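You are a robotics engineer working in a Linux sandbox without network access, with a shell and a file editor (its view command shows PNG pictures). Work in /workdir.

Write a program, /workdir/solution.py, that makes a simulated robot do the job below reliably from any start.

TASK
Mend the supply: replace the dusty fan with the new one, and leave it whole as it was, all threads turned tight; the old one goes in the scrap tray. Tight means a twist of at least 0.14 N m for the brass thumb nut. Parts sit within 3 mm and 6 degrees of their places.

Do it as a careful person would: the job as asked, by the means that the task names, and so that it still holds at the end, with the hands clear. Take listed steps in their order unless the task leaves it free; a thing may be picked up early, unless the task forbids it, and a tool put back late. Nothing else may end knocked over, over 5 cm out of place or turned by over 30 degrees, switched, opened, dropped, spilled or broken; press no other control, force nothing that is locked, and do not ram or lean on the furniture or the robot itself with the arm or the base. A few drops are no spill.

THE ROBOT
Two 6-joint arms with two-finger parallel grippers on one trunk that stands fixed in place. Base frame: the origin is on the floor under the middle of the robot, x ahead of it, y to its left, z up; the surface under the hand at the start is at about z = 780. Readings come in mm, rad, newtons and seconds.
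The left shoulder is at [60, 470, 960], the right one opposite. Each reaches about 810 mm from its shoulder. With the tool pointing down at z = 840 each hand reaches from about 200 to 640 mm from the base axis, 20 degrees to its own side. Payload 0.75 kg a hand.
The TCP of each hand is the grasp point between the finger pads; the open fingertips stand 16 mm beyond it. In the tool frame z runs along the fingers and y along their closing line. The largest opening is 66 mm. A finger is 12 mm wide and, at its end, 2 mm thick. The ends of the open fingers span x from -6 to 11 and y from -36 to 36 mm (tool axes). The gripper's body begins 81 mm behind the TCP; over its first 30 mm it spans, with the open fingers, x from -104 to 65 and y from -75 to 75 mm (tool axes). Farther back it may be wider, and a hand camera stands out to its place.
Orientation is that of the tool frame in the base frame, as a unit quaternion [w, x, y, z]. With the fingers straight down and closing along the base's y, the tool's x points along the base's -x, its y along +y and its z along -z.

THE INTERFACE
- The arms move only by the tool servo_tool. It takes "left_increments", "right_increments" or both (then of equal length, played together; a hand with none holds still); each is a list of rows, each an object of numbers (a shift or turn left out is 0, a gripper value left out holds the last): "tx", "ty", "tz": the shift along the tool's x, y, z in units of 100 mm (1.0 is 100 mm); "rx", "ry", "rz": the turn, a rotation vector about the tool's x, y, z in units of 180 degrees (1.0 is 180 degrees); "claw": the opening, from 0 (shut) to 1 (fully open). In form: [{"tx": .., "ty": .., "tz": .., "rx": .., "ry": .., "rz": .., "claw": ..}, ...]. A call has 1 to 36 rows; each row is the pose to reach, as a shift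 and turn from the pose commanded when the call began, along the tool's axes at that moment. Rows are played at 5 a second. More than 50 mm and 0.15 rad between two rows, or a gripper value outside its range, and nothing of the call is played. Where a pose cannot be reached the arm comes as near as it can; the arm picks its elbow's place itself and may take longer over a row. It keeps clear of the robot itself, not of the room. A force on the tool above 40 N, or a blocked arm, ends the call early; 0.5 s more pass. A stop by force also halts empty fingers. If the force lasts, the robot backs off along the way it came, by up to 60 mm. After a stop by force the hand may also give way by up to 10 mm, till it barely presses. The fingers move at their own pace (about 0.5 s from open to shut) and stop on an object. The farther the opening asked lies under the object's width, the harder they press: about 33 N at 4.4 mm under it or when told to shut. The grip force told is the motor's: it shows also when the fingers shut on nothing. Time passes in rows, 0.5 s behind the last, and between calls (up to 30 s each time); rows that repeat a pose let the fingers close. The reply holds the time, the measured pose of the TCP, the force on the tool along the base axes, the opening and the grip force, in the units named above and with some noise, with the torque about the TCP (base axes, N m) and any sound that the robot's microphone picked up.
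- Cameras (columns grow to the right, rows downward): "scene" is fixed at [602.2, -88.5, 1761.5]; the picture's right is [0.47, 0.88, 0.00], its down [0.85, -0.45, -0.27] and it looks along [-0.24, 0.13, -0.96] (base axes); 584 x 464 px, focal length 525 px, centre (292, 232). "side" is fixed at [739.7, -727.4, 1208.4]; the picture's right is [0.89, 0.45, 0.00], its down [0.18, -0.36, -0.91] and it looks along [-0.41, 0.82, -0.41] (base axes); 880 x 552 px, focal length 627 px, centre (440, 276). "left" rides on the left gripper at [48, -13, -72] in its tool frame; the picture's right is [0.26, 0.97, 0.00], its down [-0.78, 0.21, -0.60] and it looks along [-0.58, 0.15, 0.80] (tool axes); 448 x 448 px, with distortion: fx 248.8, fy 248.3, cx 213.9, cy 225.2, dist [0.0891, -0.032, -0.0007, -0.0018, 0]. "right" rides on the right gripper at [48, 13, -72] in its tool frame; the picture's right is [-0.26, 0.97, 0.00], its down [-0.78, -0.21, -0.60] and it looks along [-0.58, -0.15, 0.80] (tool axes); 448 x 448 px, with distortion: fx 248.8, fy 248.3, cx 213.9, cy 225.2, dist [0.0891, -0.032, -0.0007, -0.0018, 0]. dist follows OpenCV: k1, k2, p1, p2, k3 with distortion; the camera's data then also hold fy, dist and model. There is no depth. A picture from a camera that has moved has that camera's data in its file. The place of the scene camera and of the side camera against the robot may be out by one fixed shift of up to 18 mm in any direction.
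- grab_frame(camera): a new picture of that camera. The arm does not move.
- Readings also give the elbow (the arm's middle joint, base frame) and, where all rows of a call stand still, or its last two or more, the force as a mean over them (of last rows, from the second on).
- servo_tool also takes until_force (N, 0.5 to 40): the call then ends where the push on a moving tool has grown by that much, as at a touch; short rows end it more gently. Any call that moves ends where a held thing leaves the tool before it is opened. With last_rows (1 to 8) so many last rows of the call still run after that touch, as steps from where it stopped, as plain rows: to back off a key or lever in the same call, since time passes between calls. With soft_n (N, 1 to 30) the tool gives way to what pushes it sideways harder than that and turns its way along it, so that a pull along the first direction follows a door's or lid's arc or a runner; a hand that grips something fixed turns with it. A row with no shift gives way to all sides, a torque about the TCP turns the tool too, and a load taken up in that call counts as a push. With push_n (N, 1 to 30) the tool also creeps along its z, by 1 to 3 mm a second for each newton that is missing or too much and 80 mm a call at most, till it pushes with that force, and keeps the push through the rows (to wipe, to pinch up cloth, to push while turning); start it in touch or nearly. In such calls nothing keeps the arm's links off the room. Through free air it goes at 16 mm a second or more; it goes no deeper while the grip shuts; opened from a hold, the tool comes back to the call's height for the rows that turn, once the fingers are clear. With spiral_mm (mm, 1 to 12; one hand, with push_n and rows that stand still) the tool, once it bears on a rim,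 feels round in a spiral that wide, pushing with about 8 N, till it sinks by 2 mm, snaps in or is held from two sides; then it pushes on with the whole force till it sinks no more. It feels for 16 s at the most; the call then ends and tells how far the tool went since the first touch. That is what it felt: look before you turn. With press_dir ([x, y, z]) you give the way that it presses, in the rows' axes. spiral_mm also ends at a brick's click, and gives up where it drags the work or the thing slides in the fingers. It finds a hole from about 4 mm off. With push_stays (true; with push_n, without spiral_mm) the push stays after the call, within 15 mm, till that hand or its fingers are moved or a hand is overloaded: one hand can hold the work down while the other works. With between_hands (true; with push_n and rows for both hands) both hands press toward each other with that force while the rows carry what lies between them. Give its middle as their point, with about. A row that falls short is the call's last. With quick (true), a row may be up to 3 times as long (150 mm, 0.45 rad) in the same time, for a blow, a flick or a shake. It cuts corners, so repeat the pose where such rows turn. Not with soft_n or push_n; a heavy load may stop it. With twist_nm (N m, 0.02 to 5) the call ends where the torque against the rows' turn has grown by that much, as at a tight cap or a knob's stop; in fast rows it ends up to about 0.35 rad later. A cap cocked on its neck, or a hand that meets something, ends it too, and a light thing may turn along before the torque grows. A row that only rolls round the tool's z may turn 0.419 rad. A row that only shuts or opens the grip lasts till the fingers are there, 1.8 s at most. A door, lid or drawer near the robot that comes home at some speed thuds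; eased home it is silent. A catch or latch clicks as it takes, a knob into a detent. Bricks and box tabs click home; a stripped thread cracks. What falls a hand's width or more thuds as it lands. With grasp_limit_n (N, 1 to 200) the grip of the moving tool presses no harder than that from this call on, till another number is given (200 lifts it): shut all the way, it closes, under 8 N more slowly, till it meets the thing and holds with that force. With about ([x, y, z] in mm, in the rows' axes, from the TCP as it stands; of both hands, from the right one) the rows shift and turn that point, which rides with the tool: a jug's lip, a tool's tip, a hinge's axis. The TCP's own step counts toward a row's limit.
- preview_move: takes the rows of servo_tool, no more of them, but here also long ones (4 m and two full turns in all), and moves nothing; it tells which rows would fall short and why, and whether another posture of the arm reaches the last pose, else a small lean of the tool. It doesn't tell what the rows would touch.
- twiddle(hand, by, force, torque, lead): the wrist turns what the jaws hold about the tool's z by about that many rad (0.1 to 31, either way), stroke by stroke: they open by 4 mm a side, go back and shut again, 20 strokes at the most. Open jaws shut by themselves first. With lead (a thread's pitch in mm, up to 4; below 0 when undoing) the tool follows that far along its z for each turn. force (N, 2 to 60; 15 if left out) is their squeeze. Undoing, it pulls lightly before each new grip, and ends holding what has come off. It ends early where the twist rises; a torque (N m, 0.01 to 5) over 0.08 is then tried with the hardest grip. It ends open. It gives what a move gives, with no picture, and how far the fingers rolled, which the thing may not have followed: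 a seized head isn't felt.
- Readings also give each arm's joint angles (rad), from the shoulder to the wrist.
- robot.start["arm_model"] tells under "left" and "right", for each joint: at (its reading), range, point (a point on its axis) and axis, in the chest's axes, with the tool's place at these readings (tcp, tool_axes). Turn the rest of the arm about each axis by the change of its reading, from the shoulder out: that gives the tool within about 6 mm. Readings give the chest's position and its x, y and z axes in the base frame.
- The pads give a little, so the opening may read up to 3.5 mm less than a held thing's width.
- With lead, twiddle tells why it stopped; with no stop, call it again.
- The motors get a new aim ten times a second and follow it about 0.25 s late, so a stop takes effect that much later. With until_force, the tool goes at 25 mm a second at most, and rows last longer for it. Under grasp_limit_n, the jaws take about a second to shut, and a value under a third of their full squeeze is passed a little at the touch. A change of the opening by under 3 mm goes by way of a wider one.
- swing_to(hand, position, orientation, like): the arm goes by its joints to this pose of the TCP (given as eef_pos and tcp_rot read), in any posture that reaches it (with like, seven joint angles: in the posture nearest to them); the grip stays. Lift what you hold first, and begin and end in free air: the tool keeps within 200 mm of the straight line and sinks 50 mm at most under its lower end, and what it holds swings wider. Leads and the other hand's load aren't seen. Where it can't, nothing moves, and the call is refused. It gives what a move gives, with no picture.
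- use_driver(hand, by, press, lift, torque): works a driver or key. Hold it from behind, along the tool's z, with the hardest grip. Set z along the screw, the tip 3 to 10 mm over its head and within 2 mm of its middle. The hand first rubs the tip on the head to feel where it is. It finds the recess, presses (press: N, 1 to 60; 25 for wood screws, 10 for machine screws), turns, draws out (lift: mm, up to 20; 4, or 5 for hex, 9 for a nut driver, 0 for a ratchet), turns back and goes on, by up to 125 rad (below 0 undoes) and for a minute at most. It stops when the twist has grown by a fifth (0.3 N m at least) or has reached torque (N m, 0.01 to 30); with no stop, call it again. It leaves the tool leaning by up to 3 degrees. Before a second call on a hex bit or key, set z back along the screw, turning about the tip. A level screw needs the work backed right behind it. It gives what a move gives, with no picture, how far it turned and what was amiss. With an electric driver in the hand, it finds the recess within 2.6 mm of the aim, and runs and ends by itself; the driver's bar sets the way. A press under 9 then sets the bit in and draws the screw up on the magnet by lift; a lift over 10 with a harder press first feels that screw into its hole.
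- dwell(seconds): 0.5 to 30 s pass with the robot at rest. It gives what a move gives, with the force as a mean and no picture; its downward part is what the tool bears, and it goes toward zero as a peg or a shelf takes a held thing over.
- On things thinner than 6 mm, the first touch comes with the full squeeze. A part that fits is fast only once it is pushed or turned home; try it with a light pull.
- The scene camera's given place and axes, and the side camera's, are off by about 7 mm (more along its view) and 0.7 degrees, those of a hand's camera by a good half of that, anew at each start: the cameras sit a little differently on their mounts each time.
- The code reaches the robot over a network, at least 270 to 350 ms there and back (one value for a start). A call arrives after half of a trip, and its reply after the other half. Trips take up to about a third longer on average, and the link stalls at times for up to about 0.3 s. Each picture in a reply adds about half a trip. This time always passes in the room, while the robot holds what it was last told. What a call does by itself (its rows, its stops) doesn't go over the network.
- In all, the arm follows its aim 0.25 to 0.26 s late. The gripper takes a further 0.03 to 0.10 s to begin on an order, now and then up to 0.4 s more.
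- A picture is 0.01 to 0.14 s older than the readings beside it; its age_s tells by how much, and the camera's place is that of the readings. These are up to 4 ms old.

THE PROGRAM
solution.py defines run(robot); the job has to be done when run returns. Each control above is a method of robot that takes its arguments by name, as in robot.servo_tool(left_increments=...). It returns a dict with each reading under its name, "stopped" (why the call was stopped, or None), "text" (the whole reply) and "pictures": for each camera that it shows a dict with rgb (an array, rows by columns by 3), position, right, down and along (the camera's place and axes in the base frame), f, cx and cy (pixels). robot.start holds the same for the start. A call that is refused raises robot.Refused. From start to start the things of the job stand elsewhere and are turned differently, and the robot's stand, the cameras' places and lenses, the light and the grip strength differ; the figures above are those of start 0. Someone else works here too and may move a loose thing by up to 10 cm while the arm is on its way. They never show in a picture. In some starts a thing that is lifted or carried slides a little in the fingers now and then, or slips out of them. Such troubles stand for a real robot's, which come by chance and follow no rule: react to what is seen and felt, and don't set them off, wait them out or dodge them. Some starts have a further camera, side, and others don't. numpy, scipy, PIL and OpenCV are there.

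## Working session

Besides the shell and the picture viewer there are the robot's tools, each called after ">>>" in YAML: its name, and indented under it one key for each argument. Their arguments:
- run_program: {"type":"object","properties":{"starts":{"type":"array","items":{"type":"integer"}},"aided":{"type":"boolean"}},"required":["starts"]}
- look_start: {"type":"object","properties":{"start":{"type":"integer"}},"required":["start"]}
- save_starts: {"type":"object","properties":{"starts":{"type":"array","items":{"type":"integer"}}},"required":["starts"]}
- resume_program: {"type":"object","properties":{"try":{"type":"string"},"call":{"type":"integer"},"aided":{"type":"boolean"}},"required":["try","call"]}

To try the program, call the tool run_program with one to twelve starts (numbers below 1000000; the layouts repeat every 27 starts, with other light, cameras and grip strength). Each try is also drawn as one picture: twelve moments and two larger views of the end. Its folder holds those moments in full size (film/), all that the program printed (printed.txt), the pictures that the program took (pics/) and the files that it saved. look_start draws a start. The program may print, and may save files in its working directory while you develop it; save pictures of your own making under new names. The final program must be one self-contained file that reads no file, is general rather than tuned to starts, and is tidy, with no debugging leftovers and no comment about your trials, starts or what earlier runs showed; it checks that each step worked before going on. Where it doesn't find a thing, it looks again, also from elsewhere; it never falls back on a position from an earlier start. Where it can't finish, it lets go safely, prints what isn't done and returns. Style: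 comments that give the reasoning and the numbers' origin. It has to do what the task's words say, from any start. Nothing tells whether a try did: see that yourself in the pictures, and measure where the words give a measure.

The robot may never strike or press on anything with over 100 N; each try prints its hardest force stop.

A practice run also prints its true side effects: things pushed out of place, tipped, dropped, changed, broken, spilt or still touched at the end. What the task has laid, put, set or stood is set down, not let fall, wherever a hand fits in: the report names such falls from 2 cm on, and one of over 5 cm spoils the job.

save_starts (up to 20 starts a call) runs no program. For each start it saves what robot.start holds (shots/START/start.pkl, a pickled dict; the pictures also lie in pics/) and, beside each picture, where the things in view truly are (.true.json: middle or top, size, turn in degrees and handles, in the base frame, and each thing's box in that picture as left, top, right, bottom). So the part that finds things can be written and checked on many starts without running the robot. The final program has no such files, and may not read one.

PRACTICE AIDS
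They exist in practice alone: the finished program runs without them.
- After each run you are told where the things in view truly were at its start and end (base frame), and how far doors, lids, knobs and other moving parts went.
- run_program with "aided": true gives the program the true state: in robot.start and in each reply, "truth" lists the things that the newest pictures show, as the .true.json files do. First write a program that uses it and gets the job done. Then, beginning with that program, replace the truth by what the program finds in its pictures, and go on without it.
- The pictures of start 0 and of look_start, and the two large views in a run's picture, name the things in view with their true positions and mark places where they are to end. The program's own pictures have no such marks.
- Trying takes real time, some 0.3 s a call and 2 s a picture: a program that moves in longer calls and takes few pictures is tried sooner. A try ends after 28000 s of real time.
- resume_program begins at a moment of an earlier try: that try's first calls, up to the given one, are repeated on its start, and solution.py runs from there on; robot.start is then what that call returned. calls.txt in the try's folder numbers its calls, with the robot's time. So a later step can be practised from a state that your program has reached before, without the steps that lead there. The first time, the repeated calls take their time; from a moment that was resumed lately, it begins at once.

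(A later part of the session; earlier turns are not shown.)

```bash
cd /workdir && cat src/h_bench.py src/i_hands.py
```

```text
# ---------------------------------------------------------------------------------------------
# What lies where, and how a part can be taken from one place to another
# ---------------------------------------------------------------------------------------------

PADS = np.array([1.0, 0.0, 10.0])
QUARTERS = np.arange(4) * np.pi / 2
ACROSS = QUARTERS[1::2]     # the jaws close along the lid's length


def grasp(kind, yaw, lean=0.0):
    """The tool's pose in a part's frame.  Leaning about the closing line keeps the pads flat on it."""
    return flat(0, 0, kind.pads, yaw) @ DOWN @ pose(rot((0, np.radians(lean), 0))) @ shift(*-PADS)


def hand_points(side, gap):
    """Points on the gripper's body and camera and, if a gap is given, on the fingers."""
    rail = lattice(np.linspace(-30, 30, 5), np.linspace(-75, 75, 9), [-74, -111])
    housing = lattice(np.linspace(-104, -45, 4), [-25, 0, 25], [-86, -111])
    points = [rail, housing, apply(nominal_mount(side), lattice([-12, 12], [-12, 12], [2, -20]))]
    for solid in finger_solids(gap) if gap else ():
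        points += [solid[:8:2] + t * (solid[8::2] - solid[:8:2]) for t in np.linspace(0, 1.2, 7)]
    return np.vstack(points)


def roll_at(arm, T):
    """The angle of the arm's last joint with the tool at T."""
    q = arm.chain.inverse(arm.as_read(arm.leaned(T)), arm.chain.facing(T))
    return np.inf if q is None else wrap(q[5])


Route = collections.namedtuple("Route", "arm grasp goal cost")


class Part:
    def __init__(self, kind, place=None):
        self.kind = kind
        self.place = place      # where it was last seen lying; None while it is mounted or held


class Bench:
    def __init__(self):
        self.supply, self.tray, self.new_fan = Supply(), Part(TRAY), Part(NEW_FAN)
        self.old_fan, self.guard = Part(OLD_FAN), Part(GUARD)
        self.nuts = [Part(NUT) for _ in STUDS]
        self.bare = None                # as bare_table gives it
        self.offset = np.zeros(3)       # from the scene camera's places to the hand camera's

    def loose(self, but=()):
        return [part for part in [self.tray, self.new_fan, self.old_fan, self.guard] + self.nuts
                if part.place is not None and part not in but]

    def keep_off(self, place):
        x, y = place[:2, 3] - self.offset[:2]
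        self.bare = np.minimum(self.bare, np.hypot(MAP_X - x, MAP_Y - y) - 30)

    def in_tray(self, part):
        if part.place is None:
            return False
        x, y, z = (inv(self.tray.place) @ part.place)[:3, 3]
        return within(x, y, *(TRAY.half - 20)) and z < 15

    def room(self, points, but=()):
        """The least distance from some points to the things on the table."""
        lid, nuts = self.supply.place, self.supply.nuts
        boxes = [(lid, LID_HALF, 0), (lid @ shift(*SEAT), HALF, self.supply.height)]
        boxes += [(lid @ shift(*stud), *((NUT_RADIUS, 45) if i in nuts else (4, STUD_HEIGHT)))
                  for i, stud in enumerate(STUDS)]
        boxes += [(part.place, part.kind.half, part.kind.height) for part in self.loose(but)]
        least = np.inf
        for place, half, top in boxes:
            local = apply(inv(place), points)
            outside = np.maximum(np.column_stack([np.abs(local[:, :2]) - half, local[:, 2] - top]), 0)
            least = np.minimum(least, np.linalg.norm(outside, axis=1))
        return least

    def clearance(self, arm, T, part, on_table=True):
        """The room (mm) round the hand at T; 0 if it cannot stand there or cannot rise from there."""
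        if (min(arm.chain.slack(arm.as_read(shift(0, 0, z) @ T)) for z in (0, 30)) < LEAST_SLACK + 6
                or abs(roll_at(arm, T)) > MOST_ROLL - 0.2):
            return 0
        body = apply(T, hand_points(arm.side, None))
        points = apply(T, hand_points(arm.side, part.kind.opening)) if on_table else body
        return min(body[:, 2].min() - TABLE_Z - 6, self.room(points, [part]).min())

    def takes(self, part, place, arms, most_lean, quarters=QUARTERS):
        """The ways to take a part that lies at this place; a degree of lean costs 1."""
        for arm, lean, yaw in itertools.product(arms, np.arange(-most_lean, most_lean + 1, 4), quarters):
            G = grasp(part.kind, yaw, lean)
            room = self.clearance(arm, place @ G, part)
            if room > 3:
                roll, slack = roll_at(arm, place @ G), arm.chain.slack(arm.as_read(place @ G))
                yield Route(arm, G, None, abs(lean) + (abs(roll) + abs(roll - arm.joints[5])) / 2
                            + 3 * max(14 - room, 0) + 0.5 * max(32 - slack, 0))

    def cheapest(self, part, takes, goals, costs, on_table=True, accept=lambda goal: True):
        """Of the ways to take a part and the goals for it, the pair that costs least; or None."""
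        order, options = np.argsort(costs), []
        for arm, G, _, cost in takes:
            wrists = goals[order, :3, :3] @ arm.chain.wrist(G) + goals[order, :3, 3] + (0, 0, 30)
            near = np.linalg.norm(wrists - arm.chain.shoulder, axis=1) < arm.chain.span - 2 * LEAST_SLACK
            options += [Route(arm, G, goals[i], cost + costs[i]) for i in order[near][:200]]
        for route in sorted(options, key=lambda route: route.cost)[:1500]:
            if self.clearance(route.arm, route.goal @ route.grasp, part, on_table) > 9 and accept(route.goal):
                return route
        return None

    def onto_table(self, part, source, takes, taker, quarters=QUARTERS):
        """A route to a free place where the arm called taker can take the part again, or else as
        far towards that arm as may be."""
        free = self.bare[::4, ::4] > part.kind.half[0] + 20
        points = np.column_stack([MAP_X[::4, ::4][free], MAP_Y[::4, ::4][free], np.full(free.sum(), TABLE_Z)])
        points += self.offset
        room = np.minimum(self.room(points, [part]), self.bare[::4, ::4][free] + 10) - part.kind.half[0]
        points, room = points[room > 28], room[room > 28]
        wrists = points + (0, 0, taker.chain.hand_length + 60)
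        slack = taker.chain.span - np.linalg.norm(wrists - taker.chain.shoulder, axis=1)
        costs = (0.7 * np.maximum(45 - slack, 0) + 20 * (slack < 20) + 0.5 * np.maximum(slack - 250, 0)
                 + 0.3 * np.maximum(55 - room, 0) + 0.03 * np.linalg.norm(points - source[:3, 3], axis=1))
        if part not in (self.old_fan, self.new_fan):
            # Nuts and guard keep out of the fans' way: the strip that both arms reach, and the
            # room for a leaning hand.
            costs += 0.1 * np.maximum(130 - np.abs(points[:, 1]), 0)
            for other in self.loose([self.guard] + self.nuts):
                costs += 0.1 * np.maximum(170 - np.linalg.norm(points - other.place[:3, 3], axis=1), 0)
        turns = np.radians([0, 45, -45, 90, -90, 135, -135, 180])
        goals = np.repeat([[flat(0, 0, 0, yaw_of(source) + turn) for turn in turns]], len(points), 0)
        goals[..., :3, 3] = points[:, None]
        costs = costs[:, None] + np.abs(turns)

        def accept(goal):
            far = taker.chain.slack(goal @ shift(0, 0, 60) @ DOWN) < 20
            return any(take.cost < (45 if far else 5) for take in self.takes(part, goal, [taker], 32 * far, quarters))
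        arguments = (part, list(takes), goals.reshape(-1, 4, 4), costs.ravel())
        return self.cheapest(*arguments, accept=accept) or self.cheapest(*arguments)

    def into_tray(self, takes):
        """A route for the old fan; it lies square in the tray's middle if that can be reached."""
        places = list(itertools.product([0, 10, -10], [0, 6, -6], np.radians(np.arange(0, 360, 22.5))))
        goals = np.array([self.tray.place @ flat(x, y, TRAY_FLOOR, turn) for x, y, turn in places])
        costs = np.array([0.6 * np.hypot(x, y) + 3 * abs(wrap(turn, np.pi / 2)) for x, y, turn in places])
        return self.cheapest(self.old_fan, takes, goals, costs, on_table=False)

    def onto_supply(self, part, takes, point):
        """A route on to the studs, or None.  A nut can go on in any turn, the others in one only."""
        goal = self.supply.place @ shift(point[0], point[1], STUD_HEIGHT)
        routes = [take._replace(goal=goal) for take in takes if part.kind.round
                  or (take.arm.chain.slack(take.arm.as_read(goal @ take.grasp)) > 0
                      and abs(roll_at(take.arm, goal @ take.grasp)) < MOST_ROLL - 0.2)]
        return min(routes, key=lambda route: route.cost, default=None)

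# ---------------------------------------------------------------------------------------------
# Finding things, taking them and setting them down
# ---------------------------------------------------------------------------------------------

TRAVEL = TABLE_Z + 140      # a carried part then passes 25 mm over the nuts
LEANING = 130.0             # the reach that a hand of 200 mm gains by leaning 40 degrees


def backed_off(T, distance):
    return T @ shift(0, 0, -distance)


class Hands:
    def __init__(self, robot):
        self.robot, latest = robot, dict(robot.start)
        self.arms = [Arm(robot, side, latest) for side in ("left", "right")]
        self.bench = Bench()
        self.supply = self.bench.supply
        self.label = None       # the old fan's print, as it lay on the supply

    # --- moving about

    @staticmethod
    def rest_pose(arm):
        return flat(320, 0.95 * arm.chain.shoulder[1], 1010, 0) @ DOWN

    @staticmethod
    def rise(arm):
        if arm.tool[2, 3] < TRAVEL - 8:
            arm.raise_by(TRAVEL - arm.tool[2, 3], step=15)
        if arm.lead_before_stop is not None:
            arm.swing(arm.joints)

    def park(self, arm):
        if norm(difference(self.rest_pose(arm), arm.tool)[:2]) > 40:
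            self.rise(arm)
            arm.move(self.rest_pose(arm))

    def travel(self, arm, goal, gap=None):
        """Up, across and down to a pose, with the other arm out of the way."""
        self.park(self.arms[arm is self.arms[0]])
        self.rise(arm)
        arm.move(shift(0, 0, max(TRAVEL - goal[2, 3], 0)) @ goal, gap)
        if goal[2, 3] < TRAVEL - 3:
            arm.move(goal, step=18)

    @staticmethod
    def align(arm, look, goal, side, height, turn=3.0, tries=10):
        """Looks and corrects till the tool, or the part in it, is at goal() within these mm and
        degrees.  The bounds widen with each try, up to twice as much."""
        for attempt in range(tries + 1):
            look()
            carried = arm.hold if arm.held else np.eye(4)
            target = arm.leaned(goal() @ inv(carried))
            d = difference(target @ carried, arm.tool @ carried)
            miss = max(norm(d[:2]) / side, abs(d[2]) / height, np.degrees(abs(d[5])) / turn)
            if norm(d[:3]) > 7 or np.degrees(norm(d[3:5])) > 2.5 + 0.5 * attempt:
                arm.move(target, step=8)
            elif miss < 1 + (attempt / tries) ** 2:
                return
            else:
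                arm.correct(0.85 * d, 0.7 * height)
        raise Trouble(f"the {arm.side} hand does not settle in its place")

    # --- looking

    def scene(self):
        for arm in self.arms:
            self.park(arm)
        return View(self.robot.grab_frame(camera="scene")["pictures"]["scene"])

    def sightings(self, finder):
        """Where a finder sees its thing: from the scene camera, and then from the hands held high."""
        place = finder(self.scene())
        if place is not None:
            yield shift(*self.bench.offset) @ place
        for part_way, arm in itertools.product((0.35, 0.05, 0.65), self.arms):
            self.travel(arm, flat(230, part_way * arm.chain.shoulder[1], 1060, 0) @ DOWN)
            place = finder(arm.picture())
            if place is not None:
                yield place

    def see_supply(self, arm, doubt=8):
        """Takes the supply's place from a new picture, and gives that picture."""
        for _ in range(2):
            view = arm.picture()
            fit = self.supply.fit(view, inv(arm.camera) @ self.supply.place, arm.in_front(), doubt)
            if fit.score >= 0.74:
                seat = fit.T @ shift(*SEAT)
                arm.level_by(seat)
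                arm.gauge_by(seat, TABLE_Z + LID_HEIGHT)
                self.supply.place = arm.sees(seat, TABLE_Z + LID_HEIGHT) @ shift(*-SEAT)
                return view
        raise Unseen("supply")

    def visit_supply(self, arm, gap=None):
        """Looks at the supply from above, from either side; failing that, wherever else it is sighted."""
        last = self.supply.place
        for place in itertools.chain([last], self.sightings(supply_in_scene)):
            self.supply.place = place
            poses = [self.supply.at((12, 0), 92, yaw) for yaw in ACROSS]
            for T in sorted((T for T in poses if arm.chain.slack(T) > -LEANING), key=lambda T: abs(roll_at(arm, T))):
                self.travel(arm, T, gap)
                with contextlib.suppress(Unseen):
                    return self.see_supply(arm, 45)
            self.supply.place = last
        raise Unseen("supply")

    def fit_part(self, arm, view, part, place, doubt, turn=15):
        """A part near this place, in the camera's frame; None if the picture does not show it."""
        sigma = (30, 30, 4, 2, 2, 0.01) if part.kind.round else (30, 30, 6, 2, 2, 10)
        others = [other.place[:3, 3] for other in self.bench.loose([part, self.bench.tray])]
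        # The dust has nearly the wood's colour, so half of the old fan's outline may not show.
        best, least = None, 0.6 if part.kind is OLD_FAN else 0.72
        hidden = view.mask(arm.in_front())
        for fit in part.kind.fits(view, inv(arm.camera) @ place, hidden, doubt, sigma, turn):
            seen = arm.camera @ fit.T
            if (fit.score >= least and abs(seen[2, 3] - place[2, 3]) < 16 and tilt_of(seen) < 9
                    and (part.kind is TRAY or all(norm(seen[:3, 3] - other) > 18 for other in others))
                    and part.kind.has_its_colour(view, fit.T, hidden)):
                best, least = fit.T, fit.score
                if least >= 0.8:
                    break
        return best @ self.right_way_round(view, best) if best is not None and part.kind is NEW_FAN else best

    def right_way_round(self, view, T):
        """The quarter turn that makes the new fan's label read as the old one's did.  The seat has
        contacts on one side, so the fan has to go on that way round."""
        turns = [flat(0, 0, 0, yaw) for yaw in QUARTERS]
        marks = [likeness(label_print(view, T @ turn), self.label) for turn in turns]
        second, best = np.sort(marks)[-2:]
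        return turns[np.argmax(marks)] if best > second + 0.15 else np.eye(4)

    def see_part(self, arm, part, doubts=(8, 30)):
        """Takes a lying part's place from a new picture."""
        view = arm.picture()
        for doubt in doubts:
            T = self.fit_part(arm, view, part, part.place, doubt, 15 if doubt < 60 else 180 / max(part.kind.symmetry, 1))
            if T is not None:
                # A nut is too small to show its tilt, and it shows its distance only from close by.
                if not part.kind.round:
                    arm.level_by(T)
                if not part.kind.round or norm(T[:3, 3]) < 140:
                    arm.gauge_by(T, part.place[2, 3])
                part.place = arm.sees(T, part.place[2, 3])
                return view
        raise Unseen(part.kind.name)

    def find(self, arm, part, hover):
        """Looks for a part from a pose over its last place; failing that, from elsewhere."""
        if arm.chain.slack(hover) > -LEANING:
            self.travel(arm, hover, None if arm.held else FULL_GAP)
            with contextlib.suppress(Unseen):
                return self.see_part(arm, part, (45, 125))
        last, finder = part.place, {NEW_FAN: new_fan_in_scene, TRAY: tray_in_scene}.get(part.kind)
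        sighted = self.sightings(finder) if finder else iter(())
        around = [(0, 0)] + [(far, bearing) for far in (70, 150) for bearing in QUARTERS]
        guesses = itertools.chain(((place, 0) for place in itertools.islice(sighted, 1)),
                                  ((shift(*rot((0, 0, b))[:, 0] * far) @ last, b) for far, b in around),
                                  ((place, 0) for place in sighted))
        for place, bearing in guesses:
            above = flat(*place[:2, 3], TRAVEL + 25, bearing) @ DOWN
            looker = arm if arm.held else max(self.arms, key=lambda a: a.chain.slack(above) + 60 * (a is arm))
            if looker.chain.slack(above) > -LEANING:
                self.travel(looker, above, None if looker.held else FULL_GAP)
                part.place = place
                with contextlib.suppress(Unseen):
                    return self.see_part(looker, part, (100,))
                part.place = last
        raise Unseen(part.kind.name)

    @staticmethod
    def see_held(arm, view):
        """Measures how the part sits in the jaws; gives whether it shows.  The pads leave it free
        to slide along them and to pivot about their closing line."""
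        kind = HELD_NUT if arm.held.kind.round else arm.held.kind
        sigma = (3, 0.5, 1.5, 0.7, 3, 0.01) if kind.round else (3, 3, 3, 3, 3, 2)
        hidden, best = view.mask(arm.fingers()), None
        for pivot, z, x in itertools.product(np.radians([0, 10, -10]), (0, 4, -4), (0, 4, -4, 8, -8)):
            slid = shift(x, 0, z) @ shift(*PADS) @ pose(rot((0, pivot, 0))) @ shift(*-PADS)
            guess = arm.mount @ slid @ arm.hold
            fit = kind.refined(view, guess, hidden, sigma, guess)
            # Another pose has to fit clearly better to be believed.
            best = fit if best is None or fit.score > best.score + 0.05 else best
            if best.score >= 0.8:
                break
        if best.score >= 0.65:
            arm.hold = inv(arm.mount) @ best.T
        return best.score >= 0.65

    # --- carrying

    def fetch(self, part, plan):
        """Takes a lying part by the route that plan() gives once the part has been seen."""
        route = plan()
        for attempt in range(3):
            arm = route.arm if route else max(self.arms, key=lambda a: a.chain.slack(part.place @ DOWN))
            G = route.grasp if route else grasp(part.kind, 0)
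            self.find(arm, part, backed_off(part.place @ G, 115))
            route = plan()
            if route and route.arm is arm:
                break
        if not route:
            raise Trouble(f"no hand can get at the {part.kind.name}")
        arm, G = route.arm, route.grasp
        self.travel(arm, backed_off(part.place @ G, 65), FULL_GAP)
        self.see_part(arm, part, (20, 125))
        route = plan()
        if not route or route.arm is not arm:
            raise Trouble(f"the {part.kind.name} lies otherwise than it seemed")
        G = route.grasp
        if norm(difference(backed_off(part.place @ G, 65), arm.tool) / [20, 20, 20, 0.3, 0.3, 0.3]) > 1:
            self.travel(arm, backed_off(part.place @ G, 65))
            self.see_part(arm, part)
        self.close_in(arm, part.kind, lambda: part.place @ G, lambda: self.see_part(arm, part))
        arm.grip(part, part.place)
        arm.raise_by(45, step=8)
        part.place = None
        return route

    def close_in(self, arm, kind, goal, look):
        """Lowers the open jaws round a part, in two stages, till the tool is at goal()."""
        arm.move(backed_off(goal(), 28), kind.opening, step=12)
        look()
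        arm.move(backed_off(goal(), 4), step=7)
        self.align(arm, look, goal, 1.2 if kind.round else 1.8, 1.5)

    def set_down(self, arm, goal, gap):
        """Lowers the held part on to a level place till it is borne, and lets go of it."""
        part = arm.held
        self.travel(arm, shift(0, 0, 45) @ goal @ inv(arm.hold))
        self.see_held(arm, arm.picture())
        arm.move(shift(0, 0, 7) @ goal @ inv(arm.hold), step=6, free=False)
        # The readings' error in height differs by up to 4 mm from place to place.
        borne_at = arm.touch_down((arm.tool @ arm.hold - goal)[2, 3] + 10) - 10
        if abs(borne_at) > 8:
            self.bench.keep_off(goal)
            raise Trouble(f"the {part.kind.name} is not borne at the height of its place")
        lying = arm.tool @ arm.hold
        part.place = flat(*lying[:2, 3], goal[2, 3], yaw_of(lying))
        arm.let_go(gap)
        arm.raise_by(40, step=10)
        self.see_part(arm, part)

    def lay_aside(self, arm, taker, quarters=QUARTERS):
        part = arm.held
        route = self.bench.onto_table(part, arm.tool @ arm.hold, [Route(arm, inv(arm.hold), None, 0)], taker, quarters)
        if route is None:
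            raise Trouble(f"there is no free place for the {part.kind.name}")
        self.set_down(arm, route.goal, part.kind.opening)
```

```bash
cd /workdir && cat src/e_arm.py src/d_parts.py src/d_kin.py
```

```text
# ---------------------------------------------------------------------------------------------
# One arm: moving it, and knowing where its tool truly is
# ---------------------------------------------------------------------------------------------

class Trouble(Exception):
    """A step did not work, and the job cannot go on as planned."""


class Unseen(Trouble):
    """A thing does not show where it was looked for."""

    def __init__(self, name):
        super().__init__(f"the {name} is not to be seen")


class Slipped(Trouble):
    """What a hand held has left its jaws."""

    def __init__(self, arm):
        super().__init__(f"the {arm.held.kind.name} slipped out of the {arm.side} hand")
        self.arm = arm


DOWN = pose(np.diag([-1.0, 1.0, -1.0]))     # the tool over a level frame, fingers down
TIP = 15.2
TICK = 2 * np.pi / 4096
MOST_ROLL = 3.03
# How far the aim must lead each joint (rad) before it turns, downwards and upwards in its angle.
LEAD = np.array([[-2.5, -35, -12, -3, -4, -3], [2.5, -5, -4, 3, 3, 3]]) / 1000
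LEAD_ROOM = np.array([6, 40, 0, 16, 16, 10]) / 1000
LEAST_SLACK = 12.0


class Arm:
    def __init__(self, robot, side, latest):
        self.robot, self.side, self.latest = robot, side, latest
        chest = pose(np.array(latest["chest axes"]).T, latest["chest position"])
        self.chain = Chain(latest["arm_model"][side], chest)
        self.aim = self.read
        self.lead, self.lead_before_stop = LEAD.copy(), None
        self.sag, self.tilt = 0.0, np.zeros(3)  # from the read pose to the true one, in the waist's axes
        self.mount = inv(nominal_mount(side))   # the tool in the camera's frame
        self.mount_share = 0.0                  # how much of the fingers' outline speaks for that
        self.held, self.hold = None, None       # the part in the jaws, and its pose in the tool's frame

    def reading(self, name):
        return np.array(self.latest[f"{self.side}_{name}"], float)

    @property
    def read(self):
        w, x, y, z = self.reading("tcp_rot")
        return pose(Rotation.from_quat([x, y, z, w]).as_matrix(), self.reading("eef_pos"))

    @property
    def joints(self):
        return self.reading("joint angles")[self.chain.used]

    @property
    def gap(self):
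        return float(self.reading("finger_gap"))

    def waist(self, T):
        way = T[:3, 3] - self.chain.shoulder
        return rot((0, 0, np.arctan2(way[1], way[0])))

    def error(self, T):
        """From the read pose to the true one, near T.  It comes from the joints, so it turns with the waist."""
        return np.concatenate([(0, 0, self.sag), self.waist(T) @ self.tilt])

    @property
    def tool(self):
        return moved(self.read, self.error(self.read))

    @property
    def camera(self):
        return self.tool @ inv(self.mount)

    def as_read(self, T):
        return moved(T, -self.error(T))

    def call(self, control, **arguments):
        try:
            reply = getattr(self.robot, control)(**arguments)
        except self.robot.Refused as refusal:
            raise Trouble(f"{control} was refused: {refusal}") from None
        self.latest.update(reply)
        return reply

    def play(self, aims, gap=None, **options):
        """Plays the poses as rows.  Gives why they did not all run, or None."""
        poses = []
        for aim in aims:
            before = poses[-1] if poses else self.aim
            step = small(inv(before) @ aim)
            rolls = norm(step[:5]) < 1e-3
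            count = int(max(norm(step[:3]) / 49, norm(step[3:]) / (0.415 if rolls else 0.148))) + 1
            poses += [before @ from_small(step * k / count) for k in range(1, count + 1)]
        for first in range(0, len(poses), 36):
            batch = poses[first:first + 36]
            claw = {} if gap is None else {"claw": gap / FULL_GAP}
            steps = [small(inv(self.aim) @ aim) / np.repeat([100, np.pi], 3) for aim in batch]
            rows = [dict(zip(("tx", "ty", "tz", "rx", "ry", "rz"), step.tolist()), **claw) for step in steps]
            reply = self.call("servo_tool", **{f"{self.side}_increments": rows}, **options)
            stop = reply["stopped"] or ("out of reach" if "out of reach" in reply["text"] else None)
            self.aim = self.read if stop else batch[-1]
            if stop:    # the robot now takes the shoulder's sag into its own aim, till the next swing
                if self.lead_before_stop is None:
                    self.lead_before_stop = self.lead.copy()
                self.lead[:, 1] -= self.lead[:, 1].mean() + 0.003
            if self.held and self.gap < 2 * self.held.kind.half[0] - 6:
                raise Slipped(self)
            if stop:
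                return stop
        return None

    @property
    def roll_sign(self):
        return float(np.sign(self.chain.axes[5] @ self.chain.tool[:3, 2]))

    @property
    def aims(self):
        """The angles that the joints are told to take."""
        aims = self.chain.inverse(self.aim, self.joints)
        return self.joints if aims is None else aims

    def pose_for(self, aims):
        aims = np.clip(aims, self.chain.range[:, 0] + 0.004, self.chain.range[:, 1] - 0.004)
        aims[2] = max(aims[2], self.chain.straight + 0.05)
        return self.chain.forward(aims)[0]

    def with_shoulder(self, lead):
        """The present aim, but with the shoulder's leading its angle by so much (rad)."""
        aims = self.aims
        aims[1] = self.joints[1] + lead
        return self.pose_for(aims)

    @property
    def resting(self):
        """An aim under which the arm stays where it is."""
        return self.with_shoulder(self.lead[:, 1].mean())

    def bearing(self, extra=0.0):
        """An aim under which the tool just begins to sink; each extra mrad presses with some 1.5 N."""
        return self.with_shoulder(self.lead[1, 1] + extra)

    def follow(self, path, gap=None, free=True):
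        """Runs through joint angles, each aim leading its joint in the way that it has to turn.

        The shoulder goes on creeping while its aim leads, so its lead is taken back at the end.
        A move through free air shows how good the leads were."""
        start = q = self.joints
        leads, ways, rows = self.aims - q, np.zeros(6), []
        moving = np.ptp([q] + path, axis=0) > TICK / 2
        for angles in path:
            ways = np.where(moving & (np.abs(angles - q) > 1e-5), np.sign(angles - q), ways)
            leads = np.select([ways < 0, ways > 0], self.lead, leads)
            q = angles
            rows.append(self.pose_for(q + leads))
        leads[1] = self.lead[:, 1].mean()
        stop = self.play(rows + rows[-1:] * 2 + [self.pose_for(q + leads)], gap)
        if free and not stop:
            self.learn(ways, q - self.joints, stuck=np.abs(self.joints - start) < TICK / 2)
        return stop

    def learn(self, ways, short, stuck):
        """Changes the leads of the joints that turned these ways and ended short by so much."""
        # The elbow's miss moves the tool as half of it at the shoulder and half at the wrist would.
        short[[1, 4]] += short[2] / 2
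        short = np.where(stuck, ways * np.maximum(1.5 * np.abs(short), 3 * TICK), short)
        short = np.clip(short, -0.02, 0.02) * np.abs(ways)
        self.lead += short * np.where([ways < 0, ways > 0], 0.55, [0.2, 0.45, 0, 0.3, 0.2, 0.2])
        self.lead = np.clip(self.lead, LEAD - LEAD_ROOM, LEAD + LEAD_ROOM)

    def leaned(self, T):
        """The true pose T, leaning about its TCP no more than it takes to bring it within reach."""
        for _ in range(5):
            short = LEAST_SLACK - self.chain.slack(self.as_read(T))
            if short > 0:
                axis = np.cross(T[:3, 2], unit(self.chain.wrist(T) - self.chain.shoulder))
                T = pose(rot(axis / (axis @ axis) * short / self.chain.hand_length) @ T[:3, :3], T[:3, 3])
        return T

    def way(self, goal, step):
        """Joint angles that lead to a pose in steps of at most so many mm, easing in and out.

        The wrist goes in a straight line, which stays within reach if both ends do, and the hand
        rolls whichever way keeps its last joint within range."""
        q = self.joints
        start, wrist = self.chain.forward(q)[0], self.chain.wrist
        swing = np.cross(start[:3, 2], goal[:3, 2])
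        swing = unit(swing) * np.arctan2(norm(swing), start[:3, 2] @ goal[:3, 2])
        travel = max(norm(goal[:3, 3] - start[:3, 3]), norm(wrist(goal) - wrist(start)))
        roll = rotvec((rot(swing) @ start[:3, :3]).T @ goal[:3, :3])[2]
        count = int(np.ceil(1.25 * max(travel / step, norm(swing) / 0.1, min(abs(roll), 0.8) / 0.12, 0.1)))
        parts = np.arange(1, count + 1) / count
        parts -= 0.25 * np.sin(2 * np.pi * parts) / (2 * np.pi)
        path = []
        for t in parts:
            R = rot(swing * t) @ start[:3, :3]
            point = wrist(start) + t * (wrist(goal) - wrist(start)) + self.chain.hand_length * R[:, 2]
            q = self.chain.inverse(pose(R, point), q)
            if q is None:
                raise Trouble(f"the {self.side} hand cannot reach {goal[:3, 3].round()}")
            path.append(q)
        roll = np.clip(wrap(q[5] + self.roll_sign * roll), -MOST_ROLL, MOST_ROLL) - q[5]
        # Rows that only roll may be three times as fast, so most of a long roll comes first.
        ahead = np.sign(roll) * max(abs(roll) - 0.1 * count, 0)
        ahead = ahead if abs(ahead) > 0.5 else 0.0
        ahead = np.clip(self.joints[5] + ahead, -MOST_ROLL, MOST_ROLL) - self.joints[5] if ahead else 0.0
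        return ahead, [q + np.eye(6)[5] * (ahead + t * (roll - ahead)) for q, t in zip(path, parts)]

    def move(self, goal, gap=None, step=35, free=True):
        """To a true pose, as near as the soft joints get at one go (2 to 3 mm)."""
        target = self.as_read(self.leaned(goal))
        ahead, path = self.way(target, step)
        stop = None
        if ahead:
            stop = self.play(self.roll_rows(self.resting, ahead * self.roll_sign), gap)
            path = self.way(target, step)[1]
        stop = stop or self.follow(path, gap, free)
        if stop and free:
            raise Trouble(f"the {self.side} hand was stopped: {stop}")

    def raise_by(self, height, step, free=True):
        self.move(shift(0, 0, height) @ self.tool, step=step, free=free)

    def tap(self, down):
        """Lowers (or lifts) the tool by a few mm with the shoulder alone; gives how far it went."""
        change, before = np.zeros(6), self.read[2, 3]
        change[1] = -down / self.chain.forward(self.joints)[1][2, 1]
        self.follow([self.joints + change], free=False)
        return before - self.read[2, 3]

    def correct(self, d, height):
        """Moves the tool by a few mm, with as few joints as will do.

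        Every joint that turns stops up to 1 mm off at the tool.  The waist and the wrist's pitch
        are the finest, and the shoulder alone moves the tool almost straight up or down; the price
        is a third of a degree of tilt for each mm along the arm."""
        jacobian = self.chain.forward(self.joints)[1]
        joints = [0, 4, 5] + ([1] if abs(d[2]) > height else [])
        rows = [0, 1, 5] + ([2] if abs(d[2]) > height else [])
        change = np.zeros(6)
        change[joints] = np.linalg.solve(jacobian[np.ix_(rows, joints)], d[rows])
        self.follow([self.joints + change])

    def roll_rows(self, start, angle):
        count = int(np.ceil(abs(angle) / 0.41))
        return [start @ flat(0, 0, 0, angle * k / count) for k in range(1, count + 1)]

    @property
    def roll(self):
        """The last joint's angle; it grows as a nut is screwed in."""
        return self.joints[5] * self.roll_sign

    def roll_to(self, roll, start, gap):
        """Sets the jaws at the aim start, and then turns the last joint alone."""
        rows = self.roll_rows(start, roll - self.roll)
        stop = self.play([start] * 2 + rows + rows[-1:], gap)
        if stop:
            raise Trouble(f"the {self.side} hand was stopped: {stop}")

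    def twist(self, angle, step, torque):
        """Rolls by an angle in steps, or till the twist has grown by the torque; gives whether it has."""
        self.set_gap(0)
        start = self.bearing()
        self.play([start] * 2)
        rows = [start @ flat(0, 0, 0, turn) for turn in np.linspace(0, angle, int(angle / step) + 2)]
        return self.play(rows[1:], twist_nm=torque) is not None

    def touch_down(self, depth):
        """Taps downwards by so many mm, or till two taps in a row find the way blocked; gives how
        many mm were left.  A tap under 4 mm may not get the shoulder going; one of 7 mm presses
        with 20 N at the most."""
        lowest, blocked = self.read[2, 3] - depth, 0
        while self.read[2, 3] > lowest + 1 and blocked < 2:
            blocked = blocked + 1 if self.tap(np.clip(self.read[2, 3] - lowest, 5, 7)) < 1.2 else 0
        return self.read[2, 3] - lowest

    def set_gap(self, gap):
        self.play([self.resting] * 3, gap)

    def grip(self, part, place):
        """Shuts the jaws on a part that lies at this place.  They centre it and square it up."""
        hold = inv(self.tool) @ (self.in_line(place) if part.kind.round else place)
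        self.set_gap(0)
        if abs(self.gap - 2 * part.kind.half[0] + 1) > 4:
            self.set_gap(part.kind.opening)
            raise Trouble(f"the {self.side} hand missed the {part.kind.name}")
        across = hold[:3, np.abs(hold[1, :2]).argmax()]
        middle = apply(hold, (0, 0, part.kind.pads)) * [1, 0, 1]
        R = rot(np.cross(across, [0, np.sign(across[1]), 0])) @ hold[:3, :3]
        self.held, self.hold = part, pose(R, middle) @ shift(0, 0, -part.kind.pads)

    def let_go(self, gap):
        self.held = None
        self.set_gap(gap)

    def in_line(self, T):
        """The level pose at T's position that is turned as the hand is."""
        return flat(*T[:3, 3], np.arctan2(-self.tool[0, 1], self.tool[1, 1]))

    def swing(self, q):
        """To some joint angles by the robot's own joint move, after which the aim is known exactly."""
        lead = self.lead if self.lead_before_stop is None else self.lead_before_stop
        self.lead_before_stop = None
        aim, like = self.pose_for(q + lead.mean(0)), np.zeros(7)
        like[self.chain.used] = q
        x, y, z, w = Rotation.from_matrix(aim[:3, :3]).as_quat()
        self.call("swing_to", hand=self.side, position=aim[:3, 3].tolist(), orientation=[w, x, y, z],
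                  like=like.tolist())
        self.aim, self.lead = aim, lead

    def picture(self):
        view = View(self.robot.grab_frame(camera=self.side)["pictures"][self.side])
        if self.mount_share < 0.97 and self.gap > FULL_GAP - 3:
            self.calibrate(view)
        return view

    def calibrate(self, view):
        """Finds the tool in the camera's frame from the outline of the open fingers."""
        edges, nominal = finger_edges(self.gap), inv(nominal_mount(self.side))
        depths = [shift(0, 0, depth) @ nominal for depth in range(-12, 13, 3)]
        found = Chart(view, shift(*nominal[:3, 3]), 100).search(edges, depths, 10, 5)
        for rough in [self.mount] + found:
            fit = fit_edges(view, edges, rough, (5, 5, 5, 0.3, 0.3, 0.3), reaches=(10, 6, 3, 2, 1.5), prior=nominal)
            share = fit.count / len(edges.points)
            if share > max(self.mount_share, 0.8):
                self.mount, self.mount_share = fit.T, share

    def fingers(self):
        return [apply(self.mount, solid) for solid in finger_solids(self.gap)]

    def in_front(self):
        """What hides the things beyond the hand from its camera."""
        held = [apply(self.mount @ self.hold, self.held.kind.solid(1.5))] if self.held else []
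        return self.fingers() + held

    def level_by(self, T):
        """Learns how far the hand leans from its readings, from a level thing at T in the camera's frame."""
        levelling = self.waist(self.read).T @ np.cross((self.camera @ T)[:3, 2], [0, 0, 1])
        self.tilt = rotvec(rot(levelling) @ rot(self.tilt))

    def gauge_by(self, T, height):
        """Learns how far the hand hangs under its readings, from a thing at T of known height."""
        self.sag = np.clip(self.sag + height - (self.camera @ T)[2, 3], -12, 12)

    def sees(self, T, height):
        """The place of a level thing that is seen at T: where the line of sight meets its known height."""
        eye, seen = self.camera[:3, 3], self.camera @ T
        sight = seen[:3, 3] - eye
        return flat(*(eye + sight * (height - eye[2]) / sight[2]), yaw_of(seen))

class Kind:
    """A kind of loose thing.  Its origin is the middle of its underside."""

    def __init__(self, name, half, height, edges, symmetry, pads=None, colour=None):
        self.name, self.half, self.height, self.symmetry = name, np.broadcast_to(half, 2), height, symmetry
        self.edges_from = edges
        self.pads = pads        # how far over its underside the middle of the finger pads goes
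        self.colour = colour    # some spots, weights for the shades there, and the least that they come to
        self.round = symmetry == 0
        self.opening = 32.0 if self.round else FULL_GAP

    def solid(self, margin):
        if self.round:
            return drum((0, 0, 0), self.half[0] + margin, -margin, self.height + margin)
        x, y = self.half + margin
        return box(-x, x, -y, y, -margin, self.height + margin)

    def has_its_colour(self, view, T, hidden):
        if self.colour is None:
            return True
        spots, weights, least = self.colour
        pixels = view.project(apply(T, spots))
        values = (shades(view.sample(pixels)) @ weights)[view.shows(pixels, hidden)]
        return len(values) > 0 and np.median(values) > least

    def refined(self, view, T, hidden, sigma, prior):
        fit = fit_edges(view, self.edges_from(inv(T)[:3, 3]), T, sigma, hidden, (6, 4, 3, 2, 1.5), prior)
        marks = list(fit.marks().values())
        fit.score = (np.mean(marks) + min(marks)) / 2 if marks and fit.count >= 20 else 0.0
        return fit

    def fits(self, view, guess, hidden, doubt, sigma, turn):
        """Fits near the guess: first from the guess itself, then from a search within doubt (mm)
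        and turn (degrees) of it.  sigma is as for fit_edges."""
        yield self.refined(view, guess, hidden, sigma, guess)
        edges = self.edges_from(inv(guess)[:3, 3])
        turns = [0] if self.round else np.radians(np.linspace(-turn, turn, 1 + 2 * int(np.ceil(turn / 5))))
        poses = [guess @ flat(0, 0, rise * sigma[2], angle) for angle in turns for rise in (-1, 0, 1)]
        chart = Chart(view, guess @ shift(0, 0, self.height), doubt + 1.8 * self.half[0] + 10, hidden)
        found = [self.refined(view, T, hidden, sigma, T) for T in chart.search(edges, poses, doubt, 5)]
        yield from sorted(found, key=lambda fit: -fit.score)


def label_print(view, T):
    """The print on the hub of a fan at T in the camera's frame: 4 cells to the mm, without shadows."""
    x, y = np.meshgrid(*[np.linspace(-10.5, 10.5, 85)] * 2)
    light = np.log(view.sample(view.project(apply(T, np.stack([x, y, 0 * x + FAN_HEIGHT - 0.5], -1)))).mean(2) + 0.02)
    ink = cv2.morphologyEx(light, cv2.MORPH_BLACKHAT, np.ones((11, 11))) * (np.hypot(x, y) < 8.3)
    return ink - cv2.GaussianBlur(ink, (0, 0), 4)


def likeness(label, other):
    """The correlation of two prints at the best shift within 1 mm."""
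    return float(cv2.matchTemplate(label, other[4:-4, 4:-4], cv2.TM_CCOEFF_NORMED).max())


NUT = Kind("thumb nut", NUT_RADIUS, NUT_HEIGHT, nut_edges, 0, pads=8.5)
HELD_NUT = Kind("thumb nut", NUT_RADIUS, NUT_HEIGHT, lambda eye: nut_edges(eye, True), 0)
GUARD = Kind("guard", HALF, GUARD_HEIGHT, guard_edges, 4, pads=7.0)
# The fans have one shape.  Blue less red is about 0.2 on the new one's frame and -0.2 on the dust.
FRAME = np.array([(x * a, y * b, FAN_HEIGHT) for x in (-1, 1) for y in (-1, 1) for a, b in ((22, 16), (16, 22))])
OLD_FAN = Kind("dusty fan", HALF, FAN_HEIGHT, lambda eye: fan_edges(eye, ANY), 4, 10.0, (FRAME, (1, 0, -1), 0.07))
NEW_FAN = Kind("new fan", HALF, FAN_HEIGHT, lambda eye: fan_edges(eye, BLUER), 4, 10.0, (FRAME, (-1, 0, 1), -0.07))
# Red less green is 0.3 or more in the tray, and 0.16 at most on the wood.
FLOOR = lattice(np.linspace(-50, 50, 6), np.linspace(-40, 40, 5), [TRAY_FLOOR])
TRAY = Kind("scrap tray", TRAY_HALF, TRAY_HEIGHT, tray_edges, 2, colour=(FLOOR, (1, -1, 0), 0.23))

# ---------------------------------------------------------------------------------------------
# The arm's kinematics
# ---------------------------------------------------------------------------------------------

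class Chain:
    """Forward and inverse kinematics of one arm, from the model that the robot gives."""

    def __init__(self, model, chest):
        self.used = [i for i, axis in enumerate(model["axis"]) if norm(axis) > 0.5]
        self.at = np.array(model["at"])[self.used]
        self.range = np.array(model["range"])[self.used]
        self.points = apply(chest, np.array(model["point"])[self.used])
        self.axes = unit(np.array(model["axis"])[self.used] @ chest[:3, :3].T)
        u, _, vt = np.linalg.svd(np.array(model["tool_axes"]).T)
        self.tool = chest @ pose(u @ vt, model["tcp"])
        self.shoulder = self.points[1]
        self.span = norm(self.points[2] - self.points[1]) + norm(self.points[4] - self.points[2])
        upper, fore = self.points[2] - self.points[1], self.points[4] - self.points[2]
        self.straight = self.at[2] - np.arccos(unit(upper) @ unit(fore))    # the elbow's reading then
        self.hand_length = norm(self.tool[:3, 3] - self.points[4])

    def forward(self, q):
        """The tool's pose and the Jacobian (shift and turn in base axes for each joint)."""
        T, points, axes = np.eye(4), [], []
        for angle, point, axis in zip(q - self.at, self.points, self.axes):
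            points.append(apply(T, point))
            axes.append(T[:3, :3] @ axis)
            R = rot(axis * angle)
            T = T @ pose(R, point - R @ point)
        T = T @ self.tool
        return T, np.hstack([np.cross(axes, T[:3, 3] - points), axes]).T

    def inverse(self, T, q):
        """The joint angles next to q that give the pose T (whatever their ranges), or None."""
        q = np.array(q, float)
        for _ in range(40):
            now, jacobian = self.forward(q)
            error = difference(T, now)
            if norm(error[:3]) < 0.005 and norm(error[3:]) < 2e-5:
                return q
            step = np.linalg.lstsq(jacobian, error, rcond=None)[0]
            q += step * min(1, 0.3 / np.abs(step).max())
        return None

    def facing(self, T):
        """Joint angles to start from for the pose T: the waist and the hand are turned towards it."""
        def bearing(v):
            return np.arctan2(v[1], v[0])
        q = self.at.copy()
        turn = wrap(bearing(self.wrist(T) - self.shoulder) - bearing(self.wrist(self.tool) - self.shoulder))
        q[0] += turn * self.axes[0, 2]
        q[5] += wrap(yaw_of(T) - yaw_of(self.tool) - turn) * self.axes[5, 2]
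        return q

    def wrist(self, T):
        return T[:3, 3] - self.hand_length * T[:3, 2]

    def slack(self, T):
        """By how many mm the arm could still stretch with the tool at T."""
        return self.span - norm(self.wrist(T) - self.shoulder)


def difference(A, B):
    """From pose B to pose A: the shift and the rotation vector, in the axes that they are given in."""
    return np.concatenate([A[:3, 3] - B[:3, 3], rotvec(A[:3, :3] @ B[:3, :3].T)])


def moved(T, d):
    """The pose that lies by the difference d from T."""
    return pose(rot(d[3:]) @ T[:3, :3], T[:3, 3] + d[:3])
```

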